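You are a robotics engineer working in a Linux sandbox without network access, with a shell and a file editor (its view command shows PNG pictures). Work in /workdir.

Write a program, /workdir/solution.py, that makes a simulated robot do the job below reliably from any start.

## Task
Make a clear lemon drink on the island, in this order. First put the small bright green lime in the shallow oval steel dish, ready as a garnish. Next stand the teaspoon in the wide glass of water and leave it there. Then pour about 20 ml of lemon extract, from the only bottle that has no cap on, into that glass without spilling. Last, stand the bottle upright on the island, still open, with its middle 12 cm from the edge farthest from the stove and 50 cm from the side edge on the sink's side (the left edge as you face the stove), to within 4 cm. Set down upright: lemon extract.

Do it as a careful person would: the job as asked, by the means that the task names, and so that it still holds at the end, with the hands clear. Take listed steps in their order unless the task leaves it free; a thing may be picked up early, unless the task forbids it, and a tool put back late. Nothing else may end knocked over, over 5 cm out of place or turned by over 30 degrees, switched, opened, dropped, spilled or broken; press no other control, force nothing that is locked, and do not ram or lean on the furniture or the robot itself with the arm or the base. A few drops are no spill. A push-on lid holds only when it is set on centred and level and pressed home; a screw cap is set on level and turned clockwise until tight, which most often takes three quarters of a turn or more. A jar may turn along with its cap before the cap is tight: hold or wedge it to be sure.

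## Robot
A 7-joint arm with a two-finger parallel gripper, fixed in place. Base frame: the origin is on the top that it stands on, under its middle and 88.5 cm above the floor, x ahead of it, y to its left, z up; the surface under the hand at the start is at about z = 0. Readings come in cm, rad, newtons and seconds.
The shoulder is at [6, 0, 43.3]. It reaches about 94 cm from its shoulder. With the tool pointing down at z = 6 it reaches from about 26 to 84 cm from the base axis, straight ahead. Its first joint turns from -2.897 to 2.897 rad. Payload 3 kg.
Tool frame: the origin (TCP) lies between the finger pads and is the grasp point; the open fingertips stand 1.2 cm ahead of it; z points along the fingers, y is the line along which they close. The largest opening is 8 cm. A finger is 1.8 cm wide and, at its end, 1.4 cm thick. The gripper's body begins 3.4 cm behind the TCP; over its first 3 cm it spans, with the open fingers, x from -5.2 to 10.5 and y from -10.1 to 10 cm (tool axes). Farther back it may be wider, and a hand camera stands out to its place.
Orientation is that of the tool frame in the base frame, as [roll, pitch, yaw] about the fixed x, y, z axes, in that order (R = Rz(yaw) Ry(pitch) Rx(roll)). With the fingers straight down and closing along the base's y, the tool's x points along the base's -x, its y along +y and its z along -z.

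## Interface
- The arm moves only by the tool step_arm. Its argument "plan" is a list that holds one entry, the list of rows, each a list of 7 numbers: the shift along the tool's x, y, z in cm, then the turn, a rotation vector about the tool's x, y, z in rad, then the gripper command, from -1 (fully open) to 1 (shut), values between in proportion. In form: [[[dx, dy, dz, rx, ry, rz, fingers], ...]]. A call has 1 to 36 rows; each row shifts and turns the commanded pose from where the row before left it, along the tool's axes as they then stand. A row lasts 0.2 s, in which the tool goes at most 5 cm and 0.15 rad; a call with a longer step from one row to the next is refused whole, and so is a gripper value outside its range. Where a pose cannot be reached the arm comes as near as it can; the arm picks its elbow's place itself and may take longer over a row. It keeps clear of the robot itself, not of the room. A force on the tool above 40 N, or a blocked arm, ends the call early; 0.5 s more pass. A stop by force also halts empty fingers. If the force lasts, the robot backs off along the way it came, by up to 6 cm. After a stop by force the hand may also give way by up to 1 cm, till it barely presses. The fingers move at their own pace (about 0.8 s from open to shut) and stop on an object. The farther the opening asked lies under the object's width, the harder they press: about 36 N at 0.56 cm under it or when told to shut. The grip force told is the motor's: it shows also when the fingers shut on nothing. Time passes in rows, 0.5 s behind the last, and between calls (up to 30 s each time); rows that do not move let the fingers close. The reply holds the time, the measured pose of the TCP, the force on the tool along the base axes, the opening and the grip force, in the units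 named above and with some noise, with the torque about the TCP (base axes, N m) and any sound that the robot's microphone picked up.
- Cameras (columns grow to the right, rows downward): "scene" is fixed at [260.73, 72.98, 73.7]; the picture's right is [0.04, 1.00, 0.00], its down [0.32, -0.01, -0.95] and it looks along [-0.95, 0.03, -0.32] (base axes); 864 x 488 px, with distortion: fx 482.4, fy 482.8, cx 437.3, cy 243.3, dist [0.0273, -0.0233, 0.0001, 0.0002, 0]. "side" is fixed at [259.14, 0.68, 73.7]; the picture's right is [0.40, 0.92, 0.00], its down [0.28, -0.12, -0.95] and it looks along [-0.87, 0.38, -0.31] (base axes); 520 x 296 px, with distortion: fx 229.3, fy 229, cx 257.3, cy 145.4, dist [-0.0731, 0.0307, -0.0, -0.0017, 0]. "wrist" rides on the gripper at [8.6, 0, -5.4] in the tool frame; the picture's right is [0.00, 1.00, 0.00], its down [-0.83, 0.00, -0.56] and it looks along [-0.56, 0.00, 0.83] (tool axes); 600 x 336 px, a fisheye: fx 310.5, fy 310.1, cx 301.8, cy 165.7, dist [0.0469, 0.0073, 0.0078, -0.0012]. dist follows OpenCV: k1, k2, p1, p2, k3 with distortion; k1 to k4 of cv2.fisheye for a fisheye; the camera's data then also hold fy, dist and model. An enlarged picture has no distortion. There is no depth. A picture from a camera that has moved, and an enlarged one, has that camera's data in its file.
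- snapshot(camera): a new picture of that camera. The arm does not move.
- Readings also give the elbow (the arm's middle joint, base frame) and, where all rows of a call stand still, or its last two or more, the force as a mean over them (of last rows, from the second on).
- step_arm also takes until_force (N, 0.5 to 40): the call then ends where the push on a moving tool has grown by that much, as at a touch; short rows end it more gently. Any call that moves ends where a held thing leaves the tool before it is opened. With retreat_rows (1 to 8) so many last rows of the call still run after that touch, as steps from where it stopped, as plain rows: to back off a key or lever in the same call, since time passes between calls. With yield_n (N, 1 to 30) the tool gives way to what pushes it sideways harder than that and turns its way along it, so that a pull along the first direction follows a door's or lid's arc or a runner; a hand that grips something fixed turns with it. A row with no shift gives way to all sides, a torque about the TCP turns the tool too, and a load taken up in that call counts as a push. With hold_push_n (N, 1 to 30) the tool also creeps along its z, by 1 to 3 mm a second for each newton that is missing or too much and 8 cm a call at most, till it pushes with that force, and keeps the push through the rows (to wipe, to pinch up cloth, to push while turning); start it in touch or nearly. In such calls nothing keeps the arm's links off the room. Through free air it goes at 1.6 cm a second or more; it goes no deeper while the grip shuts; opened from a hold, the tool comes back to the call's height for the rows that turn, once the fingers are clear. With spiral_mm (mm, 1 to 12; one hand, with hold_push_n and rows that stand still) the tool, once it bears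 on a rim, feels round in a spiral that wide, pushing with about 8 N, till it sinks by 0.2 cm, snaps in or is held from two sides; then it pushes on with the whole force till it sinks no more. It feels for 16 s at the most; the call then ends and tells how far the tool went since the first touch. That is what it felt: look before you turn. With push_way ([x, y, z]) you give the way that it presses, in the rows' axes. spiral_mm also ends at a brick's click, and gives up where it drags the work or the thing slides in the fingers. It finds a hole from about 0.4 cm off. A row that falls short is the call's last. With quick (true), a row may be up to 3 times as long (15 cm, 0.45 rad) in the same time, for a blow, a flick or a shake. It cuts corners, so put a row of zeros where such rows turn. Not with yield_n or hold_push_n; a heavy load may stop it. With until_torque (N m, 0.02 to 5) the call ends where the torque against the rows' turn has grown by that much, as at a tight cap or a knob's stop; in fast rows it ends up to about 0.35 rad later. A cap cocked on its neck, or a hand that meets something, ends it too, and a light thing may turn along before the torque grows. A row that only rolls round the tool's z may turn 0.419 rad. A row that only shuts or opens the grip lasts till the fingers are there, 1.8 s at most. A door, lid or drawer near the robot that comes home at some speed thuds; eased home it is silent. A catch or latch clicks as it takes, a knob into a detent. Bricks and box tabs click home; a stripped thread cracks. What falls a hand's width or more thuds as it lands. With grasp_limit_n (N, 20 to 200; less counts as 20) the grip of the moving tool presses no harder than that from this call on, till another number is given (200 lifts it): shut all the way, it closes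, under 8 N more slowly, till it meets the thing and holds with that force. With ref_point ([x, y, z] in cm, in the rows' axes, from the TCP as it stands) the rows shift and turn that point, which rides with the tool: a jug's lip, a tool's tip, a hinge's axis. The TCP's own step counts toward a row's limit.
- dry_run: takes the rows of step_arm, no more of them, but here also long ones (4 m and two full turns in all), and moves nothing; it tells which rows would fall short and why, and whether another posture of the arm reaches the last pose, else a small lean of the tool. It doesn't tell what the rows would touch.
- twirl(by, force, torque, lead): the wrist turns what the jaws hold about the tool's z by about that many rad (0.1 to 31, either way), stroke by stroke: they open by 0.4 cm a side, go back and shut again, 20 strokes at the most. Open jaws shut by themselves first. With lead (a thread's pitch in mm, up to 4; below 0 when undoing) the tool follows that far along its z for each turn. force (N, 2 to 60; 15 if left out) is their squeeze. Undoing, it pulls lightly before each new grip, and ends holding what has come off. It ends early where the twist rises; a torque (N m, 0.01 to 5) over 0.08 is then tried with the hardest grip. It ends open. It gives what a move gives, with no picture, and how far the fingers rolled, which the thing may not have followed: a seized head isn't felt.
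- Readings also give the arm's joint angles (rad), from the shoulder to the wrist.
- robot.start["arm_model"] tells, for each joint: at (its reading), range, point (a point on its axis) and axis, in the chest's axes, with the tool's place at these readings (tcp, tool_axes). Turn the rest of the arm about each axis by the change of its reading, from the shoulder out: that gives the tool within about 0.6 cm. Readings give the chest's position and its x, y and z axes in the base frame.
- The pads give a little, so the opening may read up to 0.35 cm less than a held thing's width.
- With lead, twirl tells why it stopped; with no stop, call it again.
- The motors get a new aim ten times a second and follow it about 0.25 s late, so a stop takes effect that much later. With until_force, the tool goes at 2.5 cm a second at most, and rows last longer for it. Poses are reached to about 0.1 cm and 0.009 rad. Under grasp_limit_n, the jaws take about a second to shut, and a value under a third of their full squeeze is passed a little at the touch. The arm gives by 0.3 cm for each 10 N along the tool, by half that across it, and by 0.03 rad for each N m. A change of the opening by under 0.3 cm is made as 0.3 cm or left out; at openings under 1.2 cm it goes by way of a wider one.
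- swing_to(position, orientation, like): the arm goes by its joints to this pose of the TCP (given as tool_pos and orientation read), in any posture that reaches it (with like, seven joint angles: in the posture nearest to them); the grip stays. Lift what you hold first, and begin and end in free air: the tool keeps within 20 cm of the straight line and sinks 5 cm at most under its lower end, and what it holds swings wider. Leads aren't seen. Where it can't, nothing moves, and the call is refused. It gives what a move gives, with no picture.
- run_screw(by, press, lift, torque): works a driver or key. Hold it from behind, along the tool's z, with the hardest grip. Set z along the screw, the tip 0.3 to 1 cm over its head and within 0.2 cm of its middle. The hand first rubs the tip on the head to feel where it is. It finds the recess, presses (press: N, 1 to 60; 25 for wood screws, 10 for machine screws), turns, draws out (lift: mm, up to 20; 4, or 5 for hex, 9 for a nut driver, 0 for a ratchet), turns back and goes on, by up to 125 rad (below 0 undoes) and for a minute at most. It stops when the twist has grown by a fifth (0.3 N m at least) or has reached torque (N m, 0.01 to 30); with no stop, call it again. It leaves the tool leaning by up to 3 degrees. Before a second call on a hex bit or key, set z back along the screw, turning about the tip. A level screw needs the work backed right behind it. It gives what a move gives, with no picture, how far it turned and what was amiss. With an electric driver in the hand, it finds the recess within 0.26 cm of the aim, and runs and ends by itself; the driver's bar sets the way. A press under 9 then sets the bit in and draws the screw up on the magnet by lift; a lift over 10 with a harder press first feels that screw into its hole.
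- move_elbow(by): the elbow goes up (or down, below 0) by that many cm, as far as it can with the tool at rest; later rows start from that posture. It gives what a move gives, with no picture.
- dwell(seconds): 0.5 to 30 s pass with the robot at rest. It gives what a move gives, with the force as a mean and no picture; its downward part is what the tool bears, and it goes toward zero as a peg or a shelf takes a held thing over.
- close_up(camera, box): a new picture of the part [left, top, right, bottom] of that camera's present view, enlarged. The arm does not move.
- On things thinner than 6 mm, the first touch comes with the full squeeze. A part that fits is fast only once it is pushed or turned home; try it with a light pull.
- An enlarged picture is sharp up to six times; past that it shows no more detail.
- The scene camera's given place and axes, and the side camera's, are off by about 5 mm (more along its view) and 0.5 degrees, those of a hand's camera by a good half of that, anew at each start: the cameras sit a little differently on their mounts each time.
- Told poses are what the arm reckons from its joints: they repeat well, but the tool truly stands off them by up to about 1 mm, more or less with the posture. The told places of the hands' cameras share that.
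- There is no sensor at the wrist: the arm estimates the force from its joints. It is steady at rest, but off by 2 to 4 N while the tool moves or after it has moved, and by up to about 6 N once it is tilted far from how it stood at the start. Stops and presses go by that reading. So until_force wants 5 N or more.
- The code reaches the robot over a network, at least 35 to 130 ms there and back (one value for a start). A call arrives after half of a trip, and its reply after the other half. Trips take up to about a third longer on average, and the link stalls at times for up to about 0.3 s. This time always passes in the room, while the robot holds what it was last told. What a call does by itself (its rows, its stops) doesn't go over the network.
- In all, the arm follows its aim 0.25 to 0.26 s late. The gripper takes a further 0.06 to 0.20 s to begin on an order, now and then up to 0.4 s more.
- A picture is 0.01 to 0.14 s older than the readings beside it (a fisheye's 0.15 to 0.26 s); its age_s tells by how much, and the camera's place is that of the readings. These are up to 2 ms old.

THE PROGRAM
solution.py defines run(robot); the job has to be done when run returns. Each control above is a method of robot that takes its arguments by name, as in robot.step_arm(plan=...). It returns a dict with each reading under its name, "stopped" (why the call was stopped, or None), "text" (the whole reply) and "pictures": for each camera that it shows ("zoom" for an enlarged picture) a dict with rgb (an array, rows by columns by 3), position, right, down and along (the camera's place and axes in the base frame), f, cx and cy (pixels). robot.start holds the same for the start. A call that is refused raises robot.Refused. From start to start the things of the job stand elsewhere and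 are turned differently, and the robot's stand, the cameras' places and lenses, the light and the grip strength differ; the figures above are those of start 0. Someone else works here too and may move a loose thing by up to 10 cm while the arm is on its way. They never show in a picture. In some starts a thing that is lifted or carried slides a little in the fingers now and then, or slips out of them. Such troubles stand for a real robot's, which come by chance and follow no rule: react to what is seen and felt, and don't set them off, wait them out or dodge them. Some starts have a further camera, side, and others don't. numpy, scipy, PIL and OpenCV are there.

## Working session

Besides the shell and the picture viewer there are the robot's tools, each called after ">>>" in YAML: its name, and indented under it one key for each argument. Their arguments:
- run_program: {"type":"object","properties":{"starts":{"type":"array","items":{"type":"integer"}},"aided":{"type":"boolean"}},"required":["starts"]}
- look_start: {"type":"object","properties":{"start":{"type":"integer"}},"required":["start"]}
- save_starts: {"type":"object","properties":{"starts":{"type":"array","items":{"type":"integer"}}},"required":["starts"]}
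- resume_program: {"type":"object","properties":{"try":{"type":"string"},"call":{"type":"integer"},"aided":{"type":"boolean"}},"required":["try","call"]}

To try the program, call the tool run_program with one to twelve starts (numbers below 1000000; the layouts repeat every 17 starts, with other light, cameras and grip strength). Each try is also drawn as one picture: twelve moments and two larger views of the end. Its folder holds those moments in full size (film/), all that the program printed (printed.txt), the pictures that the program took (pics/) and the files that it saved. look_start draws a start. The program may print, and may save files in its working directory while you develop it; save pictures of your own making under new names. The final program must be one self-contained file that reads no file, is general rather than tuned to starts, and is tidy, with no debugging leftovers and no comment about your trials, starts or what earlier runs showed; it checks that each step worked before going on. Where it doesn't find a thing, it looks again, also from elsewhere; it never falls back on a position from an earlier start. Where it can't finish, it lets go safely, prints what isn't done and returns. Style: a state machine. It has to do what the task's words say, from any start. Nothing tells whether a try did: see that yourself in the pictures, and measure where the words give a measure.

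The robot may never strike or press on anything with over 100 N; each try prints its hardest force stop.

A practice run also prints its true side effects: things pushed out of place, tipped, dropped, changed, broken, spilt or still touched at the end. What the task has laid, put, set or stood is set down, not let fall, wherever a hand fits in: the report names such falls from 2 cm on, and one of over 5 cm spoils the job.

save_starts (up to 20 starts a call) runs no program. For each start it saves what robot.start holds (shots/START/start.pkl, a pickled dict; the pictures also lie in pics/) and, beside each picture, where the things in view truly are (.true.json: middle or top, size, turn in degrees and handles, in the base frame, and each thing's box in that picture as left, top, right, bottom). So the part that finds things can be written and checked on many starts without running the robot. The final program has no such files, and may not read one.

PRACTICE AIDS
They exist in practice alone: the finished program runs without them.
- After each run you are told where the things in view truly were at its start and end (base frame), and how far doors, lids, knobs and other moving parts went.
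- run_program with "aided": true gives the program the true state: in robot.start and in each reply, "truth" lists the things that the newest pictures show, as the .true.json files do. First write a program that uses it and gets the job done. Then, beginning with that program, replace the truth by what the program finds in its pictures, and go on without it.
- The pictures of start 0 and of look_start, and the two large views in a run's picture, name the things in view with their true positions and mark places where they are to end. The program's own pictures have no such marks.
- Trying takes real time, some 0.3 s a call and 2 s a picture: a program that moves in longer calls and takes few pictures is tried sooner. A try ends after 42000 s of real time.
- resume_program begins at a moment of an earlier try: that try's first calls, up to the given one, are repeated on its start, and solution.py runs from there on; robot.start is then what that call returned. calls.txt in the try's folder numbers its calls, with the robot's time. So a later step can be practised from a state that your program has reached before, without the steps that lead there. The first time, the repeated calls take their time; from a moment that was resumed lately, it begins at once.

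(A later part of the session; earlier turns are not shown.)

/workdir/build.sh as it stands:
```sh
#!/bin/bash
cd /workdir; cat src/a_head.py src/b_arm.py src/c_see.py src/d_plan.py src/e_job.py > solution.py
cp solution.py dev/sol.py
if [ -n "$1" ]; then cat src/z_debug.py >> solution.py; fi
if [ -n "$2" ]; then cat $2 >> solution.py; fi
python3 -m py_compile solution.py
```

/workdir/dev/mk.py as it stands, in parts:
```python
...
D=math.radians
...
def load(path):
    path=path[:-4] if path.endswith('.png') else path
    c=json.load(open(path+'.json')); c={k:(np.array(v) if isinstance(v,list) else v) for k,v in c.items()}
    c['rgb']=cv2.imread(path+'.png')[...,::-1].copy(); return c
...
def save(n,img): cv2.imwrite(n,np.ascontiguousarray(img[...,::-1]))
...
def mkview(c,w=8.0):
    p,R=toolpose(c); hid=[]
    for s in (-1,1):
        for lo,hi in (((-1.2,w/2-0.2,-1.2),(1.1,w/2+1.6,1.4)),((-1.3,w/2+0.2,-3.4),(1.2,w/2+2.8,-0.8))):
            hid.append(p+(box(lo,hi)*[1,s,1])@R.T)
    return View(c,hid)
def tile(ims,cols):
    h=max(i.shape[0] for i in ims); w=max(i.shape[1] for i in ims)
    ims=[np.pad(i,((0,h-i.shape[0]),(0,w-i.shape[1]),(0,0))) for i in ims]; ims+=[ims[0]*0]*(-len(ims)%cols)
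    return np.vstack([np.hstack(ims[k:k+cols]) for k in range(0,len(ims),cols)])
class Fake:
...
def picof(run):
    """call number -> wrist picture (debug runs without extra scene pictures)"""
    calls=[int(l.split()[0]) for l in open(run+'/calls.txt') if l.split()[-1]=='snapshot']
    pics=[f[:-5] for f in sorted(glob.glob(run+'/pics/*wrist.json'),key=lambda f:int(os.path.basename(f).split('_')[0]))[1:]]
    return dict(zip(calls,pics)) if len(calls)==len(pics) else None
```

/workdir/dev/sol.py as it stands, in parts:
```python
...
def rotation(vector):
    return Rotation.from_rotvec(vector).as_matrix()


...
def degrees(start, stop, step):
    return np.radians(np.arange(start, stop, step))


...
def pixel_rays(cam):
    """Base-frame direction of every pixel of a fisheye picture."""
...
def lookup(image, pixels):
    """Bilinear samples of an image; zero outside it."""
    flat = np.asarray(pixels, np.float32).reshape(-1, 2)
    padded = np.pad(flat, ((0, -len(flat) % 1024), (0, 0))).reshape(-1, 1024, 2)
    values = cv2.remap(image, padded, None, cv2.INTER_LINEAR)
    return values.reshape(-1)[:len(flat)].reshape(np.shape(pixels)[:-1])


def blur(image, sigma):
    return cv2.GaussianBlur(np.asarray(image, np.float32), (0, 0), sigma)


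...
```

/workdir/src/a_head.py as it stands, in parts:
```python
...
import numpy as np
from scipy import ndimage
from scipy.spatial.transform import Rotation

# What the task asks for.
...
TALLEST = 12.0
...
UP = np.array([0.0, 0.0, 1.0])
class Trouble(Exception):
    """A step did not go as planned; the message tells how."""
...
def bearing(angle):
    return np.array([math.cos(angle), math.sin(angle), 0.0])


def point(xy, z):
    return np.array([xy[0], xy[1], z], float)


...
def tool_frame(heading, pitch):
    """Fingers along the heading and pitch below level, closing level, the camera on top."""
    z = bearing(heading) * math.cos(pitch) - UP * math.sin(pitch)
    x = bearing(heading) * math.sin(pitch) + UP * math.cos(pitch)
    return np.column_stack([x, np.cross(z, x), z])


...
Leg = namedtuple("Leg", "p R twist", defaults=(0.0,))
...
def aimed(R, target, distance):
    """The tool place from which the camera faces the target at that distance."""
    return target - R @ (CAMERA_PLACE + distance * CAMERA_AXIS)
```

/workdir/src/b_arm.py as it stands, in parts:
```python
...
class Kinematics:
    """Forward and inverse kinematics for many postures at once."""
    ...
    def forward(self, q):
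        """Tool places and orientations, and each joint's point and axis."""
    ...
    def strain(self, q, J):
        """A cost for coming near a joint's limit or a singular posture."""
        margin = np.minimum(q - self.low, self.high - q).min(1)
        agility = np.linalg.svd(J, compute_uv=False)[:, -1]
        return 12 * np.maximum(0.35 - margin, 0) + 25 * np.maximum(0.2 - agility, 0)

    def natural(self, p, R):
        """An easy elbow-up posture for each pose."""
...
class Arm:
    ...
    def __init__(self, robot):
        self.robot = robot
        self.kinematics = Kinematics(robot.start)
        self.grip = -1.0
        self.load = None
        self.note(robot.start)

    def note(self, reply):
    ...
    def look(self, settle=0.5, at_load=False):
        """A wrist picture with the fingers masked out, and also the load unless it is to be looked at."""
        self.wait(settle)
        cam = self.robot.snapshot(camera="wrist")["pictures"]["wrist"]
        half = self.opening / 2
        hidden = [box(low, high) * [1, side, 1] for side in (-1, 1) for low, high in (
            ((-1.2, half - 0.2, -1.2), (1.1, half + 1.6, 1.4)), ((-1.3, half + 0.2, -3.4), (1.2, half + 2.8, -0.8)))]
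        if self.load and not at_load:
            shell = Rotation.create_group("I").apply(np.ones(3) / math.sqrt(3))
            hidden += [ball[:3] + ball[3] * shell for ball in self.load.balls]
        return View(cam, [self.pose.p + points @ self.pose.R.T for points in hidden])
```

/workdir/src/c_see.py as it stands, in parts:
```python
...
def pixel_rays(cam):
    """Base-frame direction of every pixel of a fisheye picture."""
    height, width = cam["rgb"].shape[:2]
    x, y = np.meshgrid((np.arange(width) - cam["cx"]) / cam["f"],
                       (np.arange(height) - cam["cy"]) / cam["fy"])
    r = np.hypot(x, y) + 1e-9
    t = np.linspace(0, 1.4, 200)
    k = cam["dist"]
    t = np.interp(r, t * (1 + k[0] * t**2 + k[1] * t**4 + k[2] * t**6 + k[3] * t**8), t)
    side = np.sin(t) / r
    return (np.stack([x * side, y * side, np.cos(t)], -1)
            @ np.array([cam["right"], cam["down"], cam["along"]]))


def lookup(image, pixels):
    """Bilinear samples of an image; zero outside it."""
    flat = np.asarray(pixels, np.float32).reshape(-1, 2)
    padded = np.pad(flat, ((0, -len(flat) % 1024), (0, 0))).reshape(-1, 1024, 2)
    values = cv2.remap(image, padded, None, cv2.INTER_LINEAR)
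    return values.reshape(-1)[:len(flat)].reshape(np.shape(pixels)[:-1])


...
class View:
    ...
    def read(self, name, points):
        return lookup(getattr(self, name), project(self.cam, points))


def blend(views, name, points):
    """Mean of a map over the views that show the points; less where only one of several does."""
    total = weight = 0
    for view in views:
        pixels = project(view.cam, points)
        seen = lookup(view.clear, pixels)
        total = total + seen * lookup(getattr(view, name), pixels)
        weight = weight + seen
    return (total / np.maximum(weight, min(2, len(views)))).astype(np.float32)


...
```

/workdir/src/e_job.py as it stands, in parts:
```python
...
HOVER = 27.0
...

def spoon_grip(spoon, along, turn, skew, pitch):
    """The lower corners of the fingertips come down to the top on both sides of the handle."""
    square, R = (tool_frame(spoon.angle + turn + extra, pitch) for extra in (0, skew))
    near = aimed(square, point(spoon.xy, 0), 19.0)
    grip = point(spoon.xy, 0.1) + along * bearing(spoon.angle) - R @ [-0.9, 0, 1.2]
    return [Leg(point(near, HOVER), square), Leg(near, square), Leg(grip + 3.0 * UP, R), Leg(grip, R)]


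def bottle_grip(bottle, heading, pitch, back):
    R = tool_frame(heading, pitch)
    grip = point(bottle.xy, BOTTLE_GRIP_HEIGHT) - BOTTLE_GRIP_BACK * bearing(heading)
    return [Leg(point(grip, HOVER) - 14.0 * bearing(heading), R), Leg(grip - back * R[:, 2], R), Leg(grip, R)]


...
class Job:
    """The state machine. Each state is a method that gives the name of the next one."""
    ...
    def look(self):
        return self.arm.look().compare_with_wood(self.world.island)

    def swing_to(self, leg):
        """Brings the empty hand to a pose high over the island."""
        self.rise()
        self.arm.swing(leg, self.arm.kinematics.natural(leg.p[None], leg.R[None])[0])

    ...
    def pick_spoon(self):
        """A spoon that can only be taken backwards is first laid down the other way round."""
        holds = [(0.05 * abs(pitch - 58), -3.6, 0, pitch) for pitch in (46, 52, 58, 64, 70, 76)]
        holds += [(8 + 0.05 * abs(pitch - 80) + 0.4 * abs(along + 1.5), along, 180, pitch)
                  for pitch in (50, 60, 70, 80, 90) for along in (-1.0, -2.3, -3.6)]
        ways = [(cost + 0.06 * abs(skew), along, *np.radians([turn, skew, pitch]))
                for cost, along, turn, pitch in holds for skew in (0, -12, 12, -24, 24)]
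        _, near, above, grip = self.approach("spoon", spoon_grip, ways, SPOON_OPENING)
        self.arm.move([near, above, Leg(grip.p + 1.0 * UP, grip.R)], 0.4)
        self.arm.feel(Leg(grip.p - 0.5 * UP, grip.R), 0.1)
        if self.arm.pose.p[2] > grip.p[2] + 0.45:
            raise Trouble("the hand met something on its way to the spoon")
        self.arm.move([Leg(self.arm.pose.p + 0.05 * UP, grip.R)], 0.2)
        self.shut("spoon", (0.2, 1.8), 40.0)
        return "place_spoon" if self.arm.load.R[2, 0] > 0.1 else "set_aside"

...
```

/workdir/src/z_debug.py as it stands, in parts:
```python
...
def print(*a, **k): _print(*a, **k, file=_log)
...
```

```bash
cd /workdir
grep -E 'plan of 105|gripped|^[a-z_]+: |poured' runs/014_start46/log.txt runs/014_start8/log.txt | cut -c1-170
cat > dev/cal.py <<'E'
from mk import *
from scipy.optimize import least_squares
sift=cv2.SIFT_create(1200,contrastThreshold=0.012)
def feats(c,mask):
    g=cv2.cvtColor(c['rgb'],cv2.COLOR_RGB2GRAY)
    k,d=sift.detectAndCompute(g,np.uint8(mask>0.5))
    px=np.array([p.pt for p in k])-0.25
    c0=dict(c,right=np.array([1.,0,0]),down=np.array([0,1.,0]),along=np.array([0,0,1.]))
    r=pixel_rays(c0).astype(np.float32); r=np.stack([lookup(r[...,i].copy(),px) for i in range(3)],-1)
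    return r/np.linalg.norm(r,axis=1,keepdims=True),d
def axes(c): return np.array([c['right'],c['down'],c['along']]).T
def resid(x,M,full=False):
    Ra,pa,ra,Rb,pb,rb=M; dR=rotation(x[3:])
    a=np.einsum('nij,nj->ni',Ra,ra@dR.T); b=np.einsum('nij,nj->ni',Rb,rb@dR.T)
    A=pa+Ra@x[:3]; B=pb+Rb@x[:3]; n=np.cross(a,b); nn=np.linalg.norm(n,axis=1); d=B-A
    ta=np.einsum('ni,ni->n',np.cross(d,b),n)/nn**2; tb=np.einsum('ni,ni->n',np.cross(d,a),n)/nn**2
    gap=np.einsum('ni,ni->n',d,n)/nn
    r=gap/np.hypot(ta,tb)*310
    return (r,ta,tb,A+ta[:,None]*a,nn) if full else r
def matches(cams,F):
    out=[];ids=[]; bf=cv2.BFMatcher()
    for i,j in itertools.combinations(range(len(cams)),2):
        if np.linalg.norm(cams[i]['position']-cams[j]['position'])<3 or np.linalg.norm(cams[i]['position']-cams[j]['position'])>50: continue
        m=[a for a,b in bf.knnMatch(F[i][1],F[j][1],k=2) if a.distance<0.72*b.distance]
        for a in m: out.append((axes(cams[i]),cams[i]['position'],F[i][0][a.queryIdx],axes(cams[j]),cams[j]['position'],F[j][0][a.trainIdx])); ids.append((i,j))
    M=[np.array(v) for v in zip(*out)]
    r,ta,tb,P,nn=resid(np.zeros(6),M,True); ok=(abs(r)<20)&(ta>8)&(tb>8)&(nn>0.08)&(P[:,2]>-3)&(P[:,2]<15)
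    return [v[ok] for v in M],np.array(ids)[ok]
def solve(M):
    x=np.zeros(6)
    for fs in (4,1.5,0.6):
        s=least_squares(lambda x:np.r_[resid(x,M),x[:3]/0.5*0.3,x[3:]/0.007*0.3],x,loss='cauchy',f_scale=fs,x_scale=[1,1,1,.02,.02,.02]); x=s.x
    return x,s
def emptyviews(run):
    P=picof(run); held=set(); st=sorted((int(f.split('state_')[1].split('_')[0]),f) for f in glob.glob(run+'/state_*.pkl'))
    out=[]
    for n,f in P.items():
        name=[g for k,g in st if k<n]; name=name[-1].split('_',3)[-1][:-4] if name else 'survey'
        if name.startswith(('survey','pick','check')): out.append((name,f))
    return out
E
cat > t42.py <<'E'
import sys; sys.path.insert(0,'dev')
from cal import *
for run in sorted(glob.glob('runs/01[234]_*'))[int(sys.argv[1])::2]:
    E=emptyviews(run); seen=0; L=[]
    for n,f in E:
        if n=='survey':
            seen+=1
            if seen>12: continue
        L.append(f)
    L=L[:30]; cams=[load(f) for f in L]
    F=[feats(c,np.minimum(mkview(c,8).clear,mkview(c,3.6).clear)) for c in cams]
    M,ids=matches(cams,F); x,s=solve(M); r,ta,tb,P,nn=resid(x,M,True); ok=abs(r)<1
    h,e=np.histogram(P[ok,2],np.arange(-2,1.2,.05)); zz=P[ok,2]; zz=zz[abs(zz-e[blur(h[None],2)[0].argmax()])<.35]
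    sd=np.sqrt(np.diag(np.linalg.inv(s.jac.T@s.jac)))*.5
    print(run,len(L),len(r),'in %.2f'%ok.mean(),'t',x[:3],'r',np.degrees(x[3:]),'sd',sd[:3],np.degrees(sd[3:]),'table z %.2f n %d'%(np.median(zz),len(zz)),flush=True)
    np.save(run+'/mount.npy',x)
E
time (python3 t42.py 0 > /tmp/o0 & sleep 1; python3 t42.py 1 > /tmp/o1; wait); sort /tmp/o0 /tmp/o1
```

```text
runs/014_start46/log.txt:   gripped 5.05 [-1.48  0.    2.49]
runs/014_start46/log.txt:   plan of 105 cpu 0.1: cost 10.37 gap 2.1 head -1 pitch 60 z 10 twist 0 legs 4 detail [-57. 180.  12.  60.]
runs/014_start46/log.txt:   gripped 0.23 [-1.75 -0.    0.77]
runs/014_start46/log.txt:   plan of 105 cpu 0.3: cost 0.00 gap 3.5 head 2 pitch 58 z 10 twist 0 legs 4 detail [-206.    0.    0.   58.]
runs/014_start46/log.txt:   gripped 0.65 [ 2.17 -0.    3.18]
runs/014_start46/log.txt:   gripped 4.72 [-4.13 -0.    1.93]
runs/014_start46/log.txt:   tilt 79.0 level 6.272 poured 0.0
runs/014_start46/log.txt:   tilt 83.6 level 6.288 poured 0.6
runs/014_start46/log.txt:   tilt 88.2 level 6.502 poured 8.6
runs/014_start46/log.txt:   tilt 90.8 level 6.690 poured 15.7
runs/014_start46/log.txt:   tilt 91.8 level 6.842 poured 21.4
runs/014_start8/log.txt:   gripped 4.4 [-1.52 -0.    2.57]
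runs/014_start8/log.txt:   plan of 105 cpu 0.3: cost 0.73 gap 2.7 head 111 pitch 70 z 10 twist 0 legs 4 detail [-206.    0.    0.   70.]
runs/014_start8/log.txt:   gripped 0.65 [ 2.39 -0.    2.47]
runs/014_start8/log.txt:   gripped 4.74 [-4.11 -0.    1.71]
runs/014_start8/log.txt:   tilt 79.0 level 6.346 poured 0.0
runs/014_start8/log.txt:   tilt 83.6 level 6.430 poured 3.1
runs/014_start8/log.txt:   SWAYED poured
runs/014_start8/log.txt:   tilt 82.9 level 6.438 poured 3.4
runs/014_start8/log.txt:   tilt 87.3 level 6.740 poured 14.8
runs/014_start8/log.txt:   tilt 88.5 level 6.840 poured 18.6
runs/012_start20 30 3286 in 0.72 t [0.2  0.26 0.29] r [0.1  0.18 0.32] sd [0.01 0.01 0.02] [0.02 0.01 0.01] table z 0.02 n 995
runs/012_start22 24 982 in 0.59 t [0.22 0.   0.02] r [-0.03 -0.1   0.27] sd [0.03 0.04 0.04] [0.05 0.04 0.02] table z 0.13 n 135
runs/012_start23 24 1245 in 0.60 t [ 0.38 -0.07  0.12] r [-0.27  0.03 -0.03] sd [0.03 0.03 0.04] [0.04 0.04 0.02] table z 0.11 n 250
runs/012_start24 24 2220 in 0.66 t [ 0.22 -0.26 -0.68] r [ 0.29 -0.07  0.06] sd [0.02 0.02 0.02] [0.03 0.02 0.02] table z 0.06 n 520
runs/012_start26 23 1906 in 0.70 t [-0.06 -0.05  0.58] r [ 0.23 -0.1   0.17] sd [0.02 0.02 0.02] [0.03 0.03 0.01] table z 0.19 n 676
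runs/012_start28 26 2502 in 0.65 t [ 0.24 -0.19 -0.09] r [0.33 0.31 0.12] sd [0.02 0.02 0.03] [0.03 0.02 0.01] table z 0.05 n 693
runs/012_start31 24 1568 in 0.73 t [-0.04 -0.12 -0.02] r [-0.06  0.11 -0.1 ] sd [0.02 0.03 0.03] [0.04 0.02 0.01] table z 0.02 n 423
runs/012_start32 24 2501 in 0.77 t [-0.03 -0.06 -0.17] r [-0.05 -0.17  0.06] sd [0.02 0.02 0.02] [0.02 0.02 0.01] table z 0.03 n 1058
runs/012_start33 28 2612 in 0.71 t [0.25 0.1  0.02] r [-0.07 -0.22 -0.06] sd [0.02 0.02 0.02] [0.02 0.02 0.01] table z 0.13 n 960
runs/013_start34 25 1954 in 0.60 t [ 0.2  -0.29  0.43] r [ 0.1   0.4  -0.06] sd [0.02 0.03 0.04] [0.04 0.02 0.02] table z 0.07 n 275
runs/013_start35 24 2088 in 0.70 t [-0.31 -0.09 -0.21] r [-0.1   0.09  0.16] sd [0.02 0.02 0.04] [0.03 0.02 0.01] table z 0.03 n 702
runs/013_start36 26 1264 in 0.63 t [ 0.34 -0.11  0.15] r [-0.19 -0.03 -0.01] sd [0.02 0.02 0.04] [0.03 0.03 0.02] table z 0.03 n 284
runs/013_start37 26 1961 in 0.68 t [ 0.16  0.06 -0.4 ] r [-0.16 -0.01 -0.01] sd [0.02 0.02 0.03] [0.03 0.02 0.01] table z -0.06 n 454
runs/013_start38 30 1932 in 0.63 t [0.22 0.58 0.56] r [-0.26  0.38 -0.07] sd [0.02 0.02 0.04] [0.03 0.02 0.01] table z 0.08 n 346
runs/013_start39 26 1682 in 0.61 t [ 0.07  0.14 -0.25] r [-0.33 -0.11 -0.  ] sd [0.02 0.03 0.03] [0.03 0.02 0.02] table z -0.03 n 315
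runs/013_start42 24 1896 in 0.68 t [-0.08 -0.01  0.44] r [ 0.04 -0.14  0.15] sd [0.02 0.02 0.03] [0.03 0.03 0.01] table z 0.02 n 580
runs/013_start44 24 1907 in 0.68 t [ 0.13 -0.22 -0.67] r [-0.1  0.1  0.2] sd [0.02 0.03 0.03] [0.03 0.02 0.02] table z 0.12 n 258
runs/013_start46 30 1806 in 0.68 t [-0.02  0.29 -0.15] r [-0.1  -0.12 -0.04] sd [0.02 0.03 0.1 ] [0.02 0.02 0.02] table z -0.16 n 526
runs/013_start47 24 1213 in 0.60 t [-0.09 -0.21  0.06] r [-0.02 -0.13 -0.15] sd [0.04 0.05 0.05] [0.06 0.05 0.02] table z 0.08 n 118
runs/014_start36 30 1710 in 0.65 t [ 0.34 -0.1   0.18] r [-0.18 -0.   -0.03] sd [0.01 0.02 0.02] [0.03 0.02 0.02] table z 0.02 n 451
runs/014_start38 28 1662 in 0.60 t [0.2  0.54 0.57] r [-0.32  0.38 -0.05] sd [0.02 0.02 0.03] [0.03 0.02 0.02] table z 0.03 n 238
runs/014_start46 26 1401 in 0.69 t [-0.08  0.42 -0.32] r [ 0.   -0.08 -0.01] sd [0.02 0.03 0.03] [0.04 0.02 0.02] table z 0.01 n 320
runs/014_start50 30 2979 in 0.71 t [-0.02 -0.21  0.27] r [-0.19  0.06  0.09] sd [0.01 0.01 0.04] [0.02 0.02 0.01] table z 0.07 n 1187
runs/014_start54 30 3081 in 0.67 t [-0.13  0.02  0.25] r [-0.2   0.32  0.14] sd [0.01 0.01 0.02] [0.02 0.01 0.01] table z 0.08 n 952
runs/014_start8 24 2243 in 0.74 t [-0.23  0.19  0.11] r [-0.1  -0.07 -0.37] sd [0.02 0.02 0.03] [0.03 0.02 0.01] table z 0.21 n 692
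real	1m20.541s
user	2m30.627s
sys	0m6.044s
```

```bash
cd /workdir && cat > t43.py <<'E'
import sys; sys.path.insert(0,'dev')
from mk import *
run='runs/014_start38'; P=picof(run); ks=[k for k in P if 140<k<170 or 236<k<262]; print(ks)
save('v/m.png',tile([load(P[k])['rgb'] for k in ks if k in (142,145,151,163,166,238,250,256,257)][:9],3))
E
python3 t43.py; sed -n '142,152p' runs/014_start38/calls.txt; ls runs/014_start38/film
```

```text
[142, 145, 151, 157, 159, 163, 166, 238, 244, 250, 256]
142 218.3 s snapshot
143 225.2 s step_arm
144 227.8 s dwell
145 227.9 s snapshot
146 231.6 s step_arm
147 234.1 s step_arm
148 237.7 s dwell
149 240.7 s step_arm
150 243.8 s dwell
151 243.8 s snapshot
152 250.4 s step_arm
00_0s.png
01_22s.png
02_57s.png
03_83s.png
04_108s.png
05_142s.png
06_179s.png
07_228s.png
08_289s.png
09_363s.png
10_451s.png
11_541s.png
```

View /workdir/v/m.png

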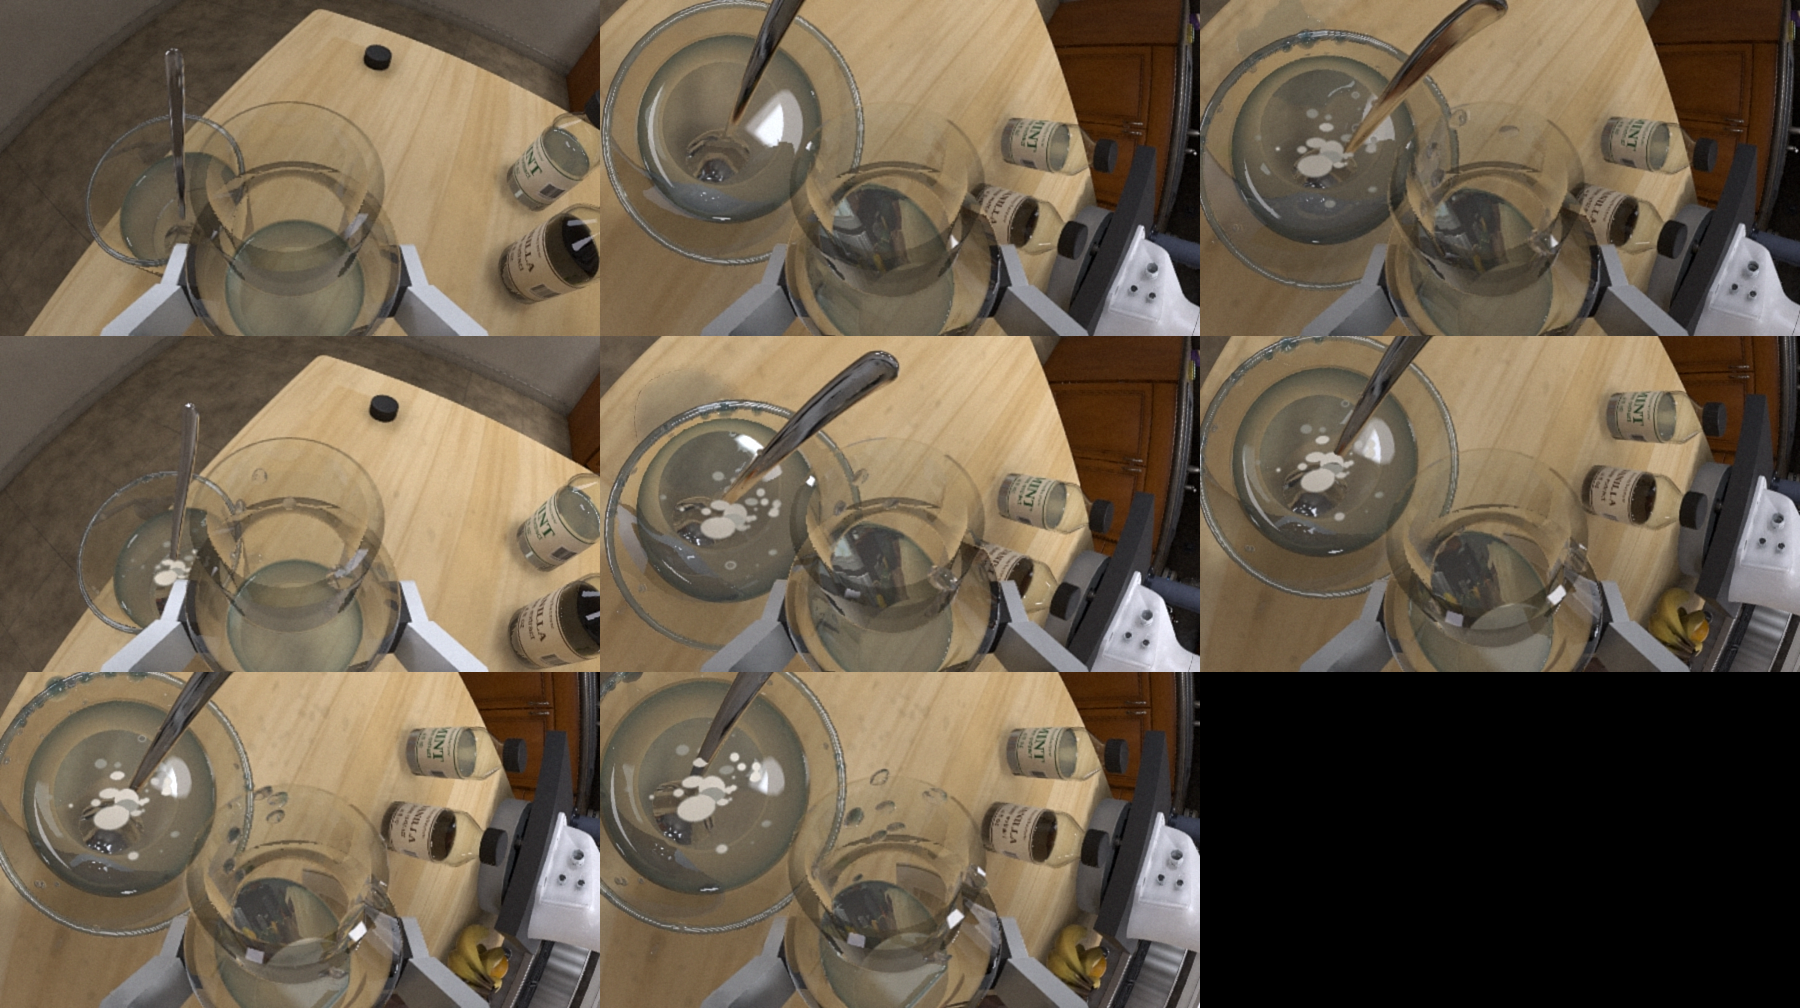

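```bash
cd /workdir
python3 - <<'E'
def sub(f,a,b):
    s=open(f).read(); assert s.count(a)==1,(f,a,s.count(a)); open(f,'w').write(s.replace(a,b))
C='src/c_see.py'; J='src/e_job.py'; A='src/a_head.py'; B='src/b_arm.py'
sub(A,"from scipy import ndimage\n","from scipy import ndimage\nfrom scipy.optimize import least_squares\n")
sub(B,"        self.load = None\n        self.note(robot.start)","        self.load = None\n        self.mount_error = np.zeros(6)\n        self.note(robot.start)")
sub(B,'''        cam = self.robot.snapshot(camera="wrist")["pictures"]["wrist"]
''','''        cam = remounted(self.robot.snapshot(camera="wrist")["pictures"]["wrist"], self.mount_error)
''')
sub(C,'''def lookup(image, pixels):''','''def camera_axes(cam):
    return np.column_stack([cam["right"], cam["down"], cam["along"]])


def remounted(cam, error):
    """The camera's data, shifted and turned by an error given in its own axes."""
    right, down, along = (camera_axes(cam) @ rotation(error[3:])).T
    return dict(cam, position=cam["position"] + camera_axes(cam) @ error[:3], right=right, down=down, along=along)


def lookup(image, pixels):''')
sub(C,'''    return (np.stack([x * side, y * side, np.cos(t)], -1)
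            @ np.array([cam["right"], cam["down"], cam["along"]]))''','''    return np.stack([x * side, y * side, np.cos(t)], -1) @ camera_axes(cam).T''')
sub(C,'''def blend(views, name, points):''','''def find_mount_error(views):
    """The camera's error on its mount that makes the rays to the same spots in different views meet."""
    sift, matcher = cv2.SIFT_create(1500, contrastThreshold=0.01), cv2.BFMatcher()
    spots, pairs = [], []
    for view in views:
        keys, marks = sift.detectAndCompute(cv2.cvtColor(view.cam["rgb"], cv2.COLOR_RGB2GRAY), np.uint8(view.clear))
        if len(keys) > 1:
            axes, pixels = camera_axes(view.cam), cv2.KeyPoint_convert(keys) - 0.25
            rays = np.stack([lookup(np.float32(part), pixels) for part in np.moveaxis(pixel_rays(view.cam) @ axes, 2, 0)], 1)
            spots.append((marks, [np.column_stack([axes, view.cam["position"], ray]) for ray in rays]))
    for (marks, rays), (other_marks, other_rays) in itertools.combinations(spots, 2):
        pairs += [(rays[best.queryIdx], other_rays[best.trainIdx])
                  for best, second in matcher.knnMatch(marks, other_marks, k=2) if best.distance < 0.75 * second.distance]
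    axes, places, rays = np.split(np.reshape(pairs, (-1, 2, 3, 5)), [3, 4], -1)

    def misses(error):
        """By what angle each pair of rays misses, and at what height."""
        (p, q), (a, b) = (np.moveaxis(part[..., 0], 1, 0) for part in (
            places + axes @ error[:3, None], axes @ rotation(error[3:]) @ rays))
        ranges = np.linalg.solve(np.stack([a, -b, np.cross(a, b)], -1), (q - p)[..., None])[..., 0].T
        return ranges[2] * np.linalg.norm(np.cross(a, b), axis=1) / np.hypot(*ranges[:2]), p[:, 2] + ranges[0] * a[:, 2]

    error = np.zeros(6)
    angles, heights = misses(error)
    likely = (np.abs(angles) < 0.06) & (heights > -3) & (heights < TALLEST + 3)
    if likely.sum() < 60:
        raise Trouble("too little shows to check the camera's mount by")
    usual = np.repeat([0.5, 0.007], 3)
    for slack in (0.013, 0.005, 0.002):
        error = least_squares(lambda e: np.append(misses(e)[0][likely], 0.001 * e / usual), error,
                              x_scale=usual, loss="cauchy", f_scale=slack).x
    return error


def blend(views, name, points):''')
# spoon grips without skew
s=open(J).read(); a=s.index("def spoon_grip("); b=s.index("def bottle_grip(")
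s=s[:a]+'''def spoon_grip(spoon, along, turn, pitch):
    """The lower corners of the fingertips come down to the top on both sides of the handle."""
    R = tool_frame(spoon.angle + turn, pitch)
    near = aimed(R, point(spoon.xy, 0), 19.0)
    grip = point(spoon.xy, 0.1) + along * bearing(spoon.angle) - R @ [-0.9, 0, 1.2]
    return [Leg(point(near, HOVER), R), Leg(near, R), Leg(grip + 3.0 * UP, R), Leg(grip, R)]


'''+s[b:]
a=s.index("        holds = [(0.05"); b=s.index("        _, near, above, grip")
s=s[:a]+'''        ways = [(0.05 * abs(pitch - 58), along, 0.0, math.radians(pitch))
                for pitch in (46, 52, 58, 64, 70, 76) for along in (-3.6,)]
        ways += [(8 + 0.05 * abs(pitch - 80) + 0.4 * abs(along + 1.5), along, math.pi, math.radians(pitch))
                 for pitch in (45, 52, 60, 70, 80, 90) for along in (-1.0, -2.3, -3.6)]
'''+s[b:]
s=s.replace('''        ways = [(0.05 * abs(pitch - 58), along, 0.0, math.radians(pitch))
                for pitch in (46, 52, 58, 64, 70, 76) for along in (-3.6,)]''','''        ways = [(0.05 * abs(pitch - 58), -3.6, 0.0, math.radians(pitch)) for pitch in (46, 52, 58, 64, 70, 76)]''')
open(J,'w').write(s)
E
cat > /tmp/x_cal.py <<'E'
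def run(robot):
    job = Job(robot); arm = job.arm; k = 0
    for tgt, heading, pitch, dist in [((42,-32),180,70,36),((42,-32),90,70,36),((42,-32),0,70,36),((42,-32),-90,70,36),((42,-32),-45,60,26),((42,-32),135,88,28),
                                 ((50,-34),-35,28,38),((45,-25),20,28,38),((25,-40),-100,28,38),((45,-25),60,35,36)]:
        R = tool_frame(math.radians(heading), math.radians(pitch))
        try: job.swing_to(Leg(aimed(R, point(tgt, 0), dist), R))
        except (Trouble, robot.Refused) as e: _print(k, 'refused', str(e)[:100]); continue
        finally: k += 1
        arm.look()
E
./build.sh debug /tmp/x_cal.py; python3 - <<'E'
import sys; sys.path.insert(0,'/workdir/dev')
from mk import *
K=Kinematics(Fake(0).start)
for tgt, heading, pitch, dist in [((42,-32),180,70,36),((42,-32),90,70,36),((42,-32),0,70,36),((42,-32),-90,70,36),((42,-32),-45,60,26),((42,-32),135,88,28),((50,-34),-35,28,38),((45,-25),20,28,38),((25,-40),-100,28,38),((45,-25),60,35,36)]:
    R=tool_frame(D(heading),D(pitch)); p=aimed(R,point(tgt,0),dist); q=K.natural(p[None],R[None]); _,m,J=K.solve(q,p[None],R[None],0)
    _,_,pts,_=K.forward(q)
    print(p,m,K.strain(q,J),q[0],'wrist',pts[0,5],'elbow',pts[0,3])
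E
```

```text
[ 39.51 -32.    26.96] [0.] [0.] [-0.7   0.14  0.01  2.31 -0.27  0.98 -0.51] wrist [ 39.37 -27.71  49.03] elbow [15.66 -8.08 73.43]
[ 42.   -29.51  26.96] [0.] [0.] [-0.77  0.13  0.    2.32  0.31  0.95  0.59] wrist [ 37.07 -29.74  48.9 ] elbow [14.95 -8.59 73.51]
[ 44.49 -32.    26.96] [0.01] [1.07] [-0.53  0.08 -0.15  2.52  0.71  0.35  1.82] wrist [ 35.39 -23.48  45.66] elbow [14.5  -6.36 74.18]
[ 42.   -34.49  26.96] [0.] [0.] [-0.8   0.07  0.04  2.51 -0.7   0.4  -1.71] wrist [ 33.28 -26.28  45.99] elbow [13.54 -7.39 74.2 ]
[ 39.93 -29.93  16.99] [0.01] [0.11] [-1.38  0.38  0.51  2.42 -2.5   0.17 -0.82] wrist [ 31.76 -30.84  37.92] elbow [ 13.42 -17.36  69.94]
[ 37.44 -27.44  18.08] [0.] [0.] [-0.74  0.18  0.02  2.64 -0.01  0.36  0.07] wrist [ 31.3  -22.19  39.06] elbow [16.24 -9.17 72.92]
[ 35.97 -24.18  23.47] [5.03] [4.2] [-0.78 -0.08  0.07  2.94  2.86  0.8   0.04] wrist [ 24.5  -15.72  40.92] elbow [10.4  -3.49 75.47]
[ 28.91 -30.86  23.47] [0.] [0.] [-1.31  0.14 -0.01  2.65  1.3   1.15  0.39] wrist [ 14.18 -32.66  40.37] elbow [  9.08 -12.13  73.46]
[ 27.97 -23.13  23.47] [0.01] [3.3] [-0.4  -0.09  0.02  2.96 -1.62  1.05 -0.3 ] wrist [27.9  -8.57 40.6 ] elbow [11.13 -1.94 75.49]
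[ 38.29 -36.62  23.51] [0.] [0.] [-1.12  0.46  0.01  2.06  0.77  1.37  0.52] wrist [ 28.22 -45.33  41.64] elbow [ 15.34 -19.21  67.99]
```

```bash
cd /workdir && cat > /tmp/x_cal.py <<'E'
def run(robot):
    job = Job(robot); arm = job.arm; k = 0
    for tgt, heading, pitch, dist in [((45,-30),180,70,36),((45,-30),270,70,36),((48,-30),0,75,36),((45,-30),90,70,36),((45,-30),135,88,32),
                                 ((45,-30),130,30,38),((45,-30),90,30,38),((45,-30),50,30,38),((48,-30),15,35,38),((40,-30),170,40,38)]:
        R = tool_frame(math.radians(heading), math.radians(pitch))
        try: job.swing_to(Leg(aimed(R, point(tgt, 0), dist), R))
        except (Trouble, robot.Refused) as e: _print(k, 'refused', str(e)[:100]); continue
        finally: k += 1
        arm.look()
E
./build.sh debug /tmp/x_cal.py; python3 - <<'E'
import sys; sys.path.insert(0,'/workdir/dev')
from mk import *
K=Kinematics(Fake(0).start)
for tgt, heading, pitch, dist in [((45,-30),180,70,36),((45,-30),270,70,36),((48,-30),0,75,36),((45,-30),90,70,36),((45,-30),135,88,32),
                                 ((45,-30),130,30,38),((45,-30),90,30,38),((45,-30),50,30,38),((48,-30),15,35,38),((40,-30),170,40,38)]:
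    R=tool_frame(D(heading),D(pitch)); p=aimed(R,point(tgt,0),dist); q=K.natural(p[None],R[None]); _,m,J=K.solve(q,p[None],R[None],0)
    _,_,pts,_=K.forward(q)
    print(p,m,K.strain(q,J),q[0],'wrist',pts[0,5],'elbow',pts[0,3])
E
```

```text
[ 42.51 -30.    26.96] [0.] [0.] [-0.63  0.17  0.01  2.27 -0.24  1.   -0.46] wrist [ 42.19 -26.07  49.1 ] elbow [16.9  -7.91 73.04]
[ 45.   -32.49  26.96] [0.] [0.] [-0.72  0.1   0.04  2.47 -0.69  0.44 -1.65] wrist [ 36.23 -24.76  46.17] elbow [14.67 -7.25 73.94]
[ 52.83 -30.    26.64] [0.01] [1.27] [-1.68  0.44  1.04  2.33 -0.52  0.42 -3.4 ] wrist [ 39.27 -27.72  44.42] elbow [ 11.18 -17.96  70.07]
[ 45.   -27.51  26.96] [0.] [0.] [-0.69  0.16  0.    2.3   0.33  0.94  0.65] wrist [ 39.69 -28.    48.8 ] elbow [16.03 -8.35 73.23]
[ 38.94 -23.94  21.47] [0.] [0.] [-0.64  0.05  0.01  2.68  0.01  0.44  0.15] wrist [ 32.39 -19.21  42.46] elbow [13.94 -5.81 74.44]
[ 55.48 -42.48  24.05] [6.17] [4.92] [-0.8   1.35  0.15  0.43  0.02  2.37  0.21] wrist [ 58.01 -49.62  42.15] elbow [ 29.66 -22.44  42.12]
[ 45.   -46.3   24.05] [0.] [0.02] [-1.06  1.07  0.02  0.97  0.49  2.02  0.52] wrist [ 40.61 -60.41  41.  ] elbow [ 21.63 -27.55  51.16]
[ 34.52 -42.48  24.05] [0.] [0.] [-1.26  0.53 -0.    1.96  0.83  1.46  0.54] wrist [ 21.96 -50.41  40.93] elbow [ 12.98 -21.94  66.45]
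[ 34.34 -33.66  25.38] [0.] [0.] [-1.16  0.09  0.02  2.59  1.41  0.96  0.57] wrist [ 20.85 -32.38  43.32] elbow [ 10.58 -10.12  74.01]
[ 51.69 -32.06  26.52] [0.] [0.] [-0.5   0.77 -0.    1.38 -0.26  1.83 -0.29] wrist [ 62.4  -31.4   46.28] elbow [ 30.37 -13.51  60.29]
```

>>> run_program:
  starts: [38,22,47,44]
  aided: true

```text
start 38: the program ran to its end; ended at 40 s after 32 calls; force stops 0; side effects: none; picture: runs/015_start38/film.png
truly, at the start (base frame, cm): lime middle [17.7, -32.2, 2.3], turned 14.0 degrees; steel spoon rest middle [73.9, -52.7, 0.9], turned -118.0 degrees; teaspoon middle [47.4, -35.9, 0.7], turned 0.0 degrees; glass top [19.4, -57.6, 0.9], turned 129.0 degrees; two-tier wire stand middle [164.2, 156.5, 18.1], turned 0.0 degrees; lemon extract bottle middle [1.7, -46.3, 5.4], turned -38.0 degrees; tasting glass middle [19.4, -57.6, 4.6], turned 129.0 degrees; island top top [48.1, -17.5, 0.0], turned 0.0 degrees; vanilla extract bottle cap middle [10.5, -36.2, 10.3], turned -3.0 degrees; avocado middle [35.7, -18.3, 5.7], turned 0.0 degrees; mint extract bottle cap middle [2.5, -37.0, 10.3], turned 6.0 degrees; avocado middle [41.1, -14.0, 6.0], turned 0.0 degrees; vanilla extract bottle middle [10.5, -36.2, 5.4], turned -3.0 degrees; avocado middle [52.2, -19.0, 5.6], turned 0.0 degrees; mint extract bottle middle [2.5, -37.0, 5.4], turned 6.0 degrees
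truly, at the end (base frame, cm): lime middle [17.7, -32.2, 2.3], turned 14.0 degrees; steel spoon rest middle [73.9, -52.7, 0.9], turned -118.0 degrees; teaspoon middle [47.4, -35.9, 0.7], turned 0.0 degrees; glass top [19.4, -57.6, 0.9], turned 129.0 degrees; two-tier wire stand middle [164.2, 156.5, 18.1], turned 0.0 degrees; lemon extract bottle middle [1.7, -46.3, 5.4], turned -38.0 degrees; tasting glass middle [19.4, -57.6, 4.6], turned 129.0 degrees; avocado middle [52.2, -19.0, 5.6], turned 0.0 degrees; avocado middle [62.9, -19.8, 5.6], turned 0.0 degrees; avocado middle [41.1, -14.0, 6.0], turned 0.0 degrees; avocado middle [35.7, -18.3, 5.7], turned 0.0 degrees; avocado middle [57.7, -9.4, 6.0], turned 0.0 degrees; small measuring glass middle [73.5, -35.0, 2.8], turned 0.0 degrees; avocado middle [48.5, -7.1, 5.3], turned 0.0 degrees; orange concentrate bottle cap middle [84.0, -36.5, 10.3], turned 10.0 degrees; avocado middle [50.6, -0.5, 6.2], turned 0.0 degrees
5 refused it found no way there; nothing moved

start 22: the program ran to its end; ended at 41 s after 32 calls; force stops 0; side effects: none; picture: runs/015_start22/film.png
truly, at the start (base frame, cm): lime middle [17.6, -16.6, 2.3], turned -9.0 degrees; steel spoon rest middle [80.6, -40.4, 0.9], turned 42.0 degrees; teaspoon middle [46.9, -36.7, 0.7], turned -173.0 degrees; glass top [17.3, -41.8, 0.9], turned -142.0 degrees; two-tier wire stand middle [164.2, 166.5, 18.1], turned 0.0 degrees; lemon extract bottle middle [5.6, -49.5, 5.4], turned 93.0 degrees; tasting glass middle [17.3, -41.8, 4.6], turned -142.0 degrees; island top top [48.1, -7.5, 0.0], turned 0.0 degrees; vanilla extract bottle cap middle [10.5, -26.2, 10.3], turned -3.0 degrees; mint extract bottle cap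 middle [2.5, -27.0, 10.3], turned 6.0 degrees; vanilla extract bottle middle [10.5, -26.2, 5.4], turned -3.0 degrees; mint extract bottle middle [2.5, -27.0, 5.4], turned 6.0 degrees; avocado middle [35.7, -8.3, 5.7], turned 0.0 degrees; lemon extract bottle cap middle [-5.0, -45.0, 0.7], turned 0.0 degrees
truly, at the end (base frame, cm): lime middle [17.6, -16.6, 2.3], turned -9.0 degrees; steel spoon rest middle [80.6, -40.4, 0.9], turned 42.0 degrees; teaspoon middle [46.9, -36.7, 0.7], turned -173.0 degrees; glass top [17.3, -41.8, 0.9], turned -142.0 degrees; two-tier wire stand middle [164.2, 166.5, 18.1], turned 0.0 degrees; lemon extract bottle middle [5.6, -49.5, 5.4], turned 93.0 degrees; tasting glass middle [17.3, -41.8, 4.6], turned -142.0 degrees; avocado middle [52.2, -9.0, 5.6], turned 0.0 degrees; avocado middle [62.9, -9.8, 5.6], turned 0.0 degrees; small measuring glass middle [73.5, -25.0, 2.8], turned 0.0 degrees; avocado middle [35.7, -8.3, 5.7], turned 0.0 degrees; avocado middle [41.1, -4.0, 6.0], turned 0.0 degrees; orange concentrate bottle cap middle [84.0, -26.5, 10.3], turned 10.0 degrees; avocado middle [57.7, 0.6, 6.0], turned 0.0 degrees; orange concentrate bottle middle [84.0, -26.5, 5.4], turned 10.0 degrees; avocado middle [48.5, 2.9, 5.3], turned 0.0 degrees
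truly, parts that move: left island drawer slides from 0 (shut) to 380 (open) mm: 0 at the start, 0 to 0 on the way, 0 at the end
5 refused it found no way there; nothing moved

start 47: the program ran to its end; ended at 40 s after 32 calls; force stops 0; side effects: none; picture: runs/015_start47/film.png
truly, at the start (base frame, cm): lime middle [15.8, -60.7, 2.3], turned 96.0 degrees; steel spoon rest middle [54.5, -65.1, 0.9], turned 128.0 degrees; teaspoon middle [78.8, -32.5, 0.7], turned -32.0 degrees; glass top [29.4, -67.2, 0.9], turned 86.0 degrees; two-tier wire stand middle [164.2, 146.5, 18.1], turned 0.0 degrees; lemon extract bottle middle [7.7, -72.7, 5.4], turned -119.0 degrees; tasting glass middle [29.4, -67.2, 4.6], turned 86.0 degrees; island top top [48.1, -27.5, 0.0], turned 0.0 degrees; avocado middle [41.1, -24.0, 6.0], turned 0.0 degrees; avocado middle [48.5, -17.1, 5.3], turned 0.0 degrees; avocado middle [42.6, -9.5, 6.4], turned 0.0 degrees; avocado middle [35.7, -28.3, 5.7], turned 0.0 degrees; avocado middle [50.6, -10.5, 6.2], turned 0.0 degrees; avocado middle [52.2, -29.0, 5.6], turned 0.0 degrees; avocado middle [57.7, -19.4, 6.0], turned 0.0 degrees; orange middle [35.8, -6.2, 6.0], turned 0.0 degrees
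truly, at the end (base frame, cm): lime middle [15.8, -60.7, 2.3], turned 96.0 degrees; steel spoon rest middle [54.5, -65.1, 0.9], turned 128.0 degrees; teaspoon middle [78.8, -32.5, 0.7], turned -32.0 degrees; glass top [29.4, -67.2, 0.9], turned 86.0 degrees; two-tier wire stand middle [164.2, 146.5, 18.1], turned 0.0 degrees; lemon extract bottle middle [7.7, -72.7, 5.4], turned -119.0 degrees; tasting glass middle [29.4, -67.2, 4.6], turned 86.0 degrees; avocado middle [52.2, -29.0, 5.6], turned 0.0 degrees; avocado middle [62.9, -29.8, 5.6], turned 0.0 degrees; avocado middle [41.1, -24.0, 6.0], turned 0.0 degrees; avocado middle [57.7, -19.4, 6.0], turned 0.0 degrees; avocado middle [48.5, -17.1, 5.3], turned 0.0 degrees; avocado middle [35.7, -28.3, 5.7], turned 0.0 degrees; avocado middle [50.6, -10.5, 6.2], turned 0.0 degrees; avocado middle [42.6, -9.5, 6.4], turned 0.0 degrees; striped cutting board middle [49.0, -12.5, 1.4], turned 0.0 degrees
5 refused it found no way there; nothing moved

start 44: the program ran to its end; ended at 42 s after 32 calls; force stops 0; side effects: none; picture: runs/015_start44/film.png
truly, at the start (base frame, cm): lime middle [21.3, -28.3, 2.3], turned -12.0 degrees; steel spoon rest middle [58.6, -52.7, 0.9], turned 66.0 degrees; teaspoon middle [46.5, -44.4, 0.7], turned -105.0 degrees; glass top [26.3, -57.3, 0.9], turned 58.0 degrees; two-tier wire stand middle [164.2, 146.5, 18.1], turned 0.0 degrees; lemon extract bottle middle [5.6, -66.6, 5.4], turned -71.0 degrees; tasting glass middle [26.3, -57.3, 4.6], turned 58.0 degrees; island top top [48.1, -27.5, 0.0], turned 0.0 degrees; avocado middle [35.7, -28.3, 5.7], turned 0.0 degrees; avocado middle [41.1, -24.0, 6.0], turned 0.0 degrees; avocado middle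 [52.2, -29.0, 5.6], turned 0.0 degrees; avocado middle [48.5, -17.1, 5.3], turned 0.0 degrees; avocado middle [42.6, -9.5, 6.4], turned 0.0 degrees; avocado middle [57.7, -19.4, 6.0], turned 0.0 degrees; avocado middle [62.9, -29.8, 5.6], turned 0.0 degrees; avocado middle [50.6, -10.5, 6.2], turned 0.0 degrees
truly, at the end (base frame, cm): lime middle [21.3, -28.3, 2.3], turned -12.0 degrees; steel spoon rest middle [58.6, -52.7, 0.9], turned 66.0 degrees; teaspoon middle [46.5, -44.4, 0.7], turned -105.0 degrees; glass top [26.3, -57.3, 0.9], turned 58.0 degrees; two-tier wire stand middle [164.2, 146.5, 18.1], turned 0.0 degrees; lemon extract bottle middle [5.6, -66.6, 5.4], turned -71.0 degrees; tasting glass middle [26.3, -57.3, 4.6], turned 58.0 degrees; avocado middle [52.2, -29.0, 5.6], turned 0.0 degrees; avocado middle [62.9, -29.8, 5.6], turned 0.0 degrees; avocado middle [41.1, -24.0, 6.0], turned 0.0 degrees; avocado middle [57.7, -19.4, 6.0], turned 0.0 degrees; avocado middle [48.5, -17.1, 5.3], turned 0.0 degrees; avocado middle [35.7, -28.3, 5.7], turned 0.0 degrees; avocado middle [50.6, -10.5, 6.2], turned 0.0 degrees; avocado middle [42.6, -9.5, 6.4], turned 0.0 degrees; striped cutting board middle [49.0, -12.5, 1.4], turned 0.0 degrees
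5 refused it found no way there; nothing moved
```

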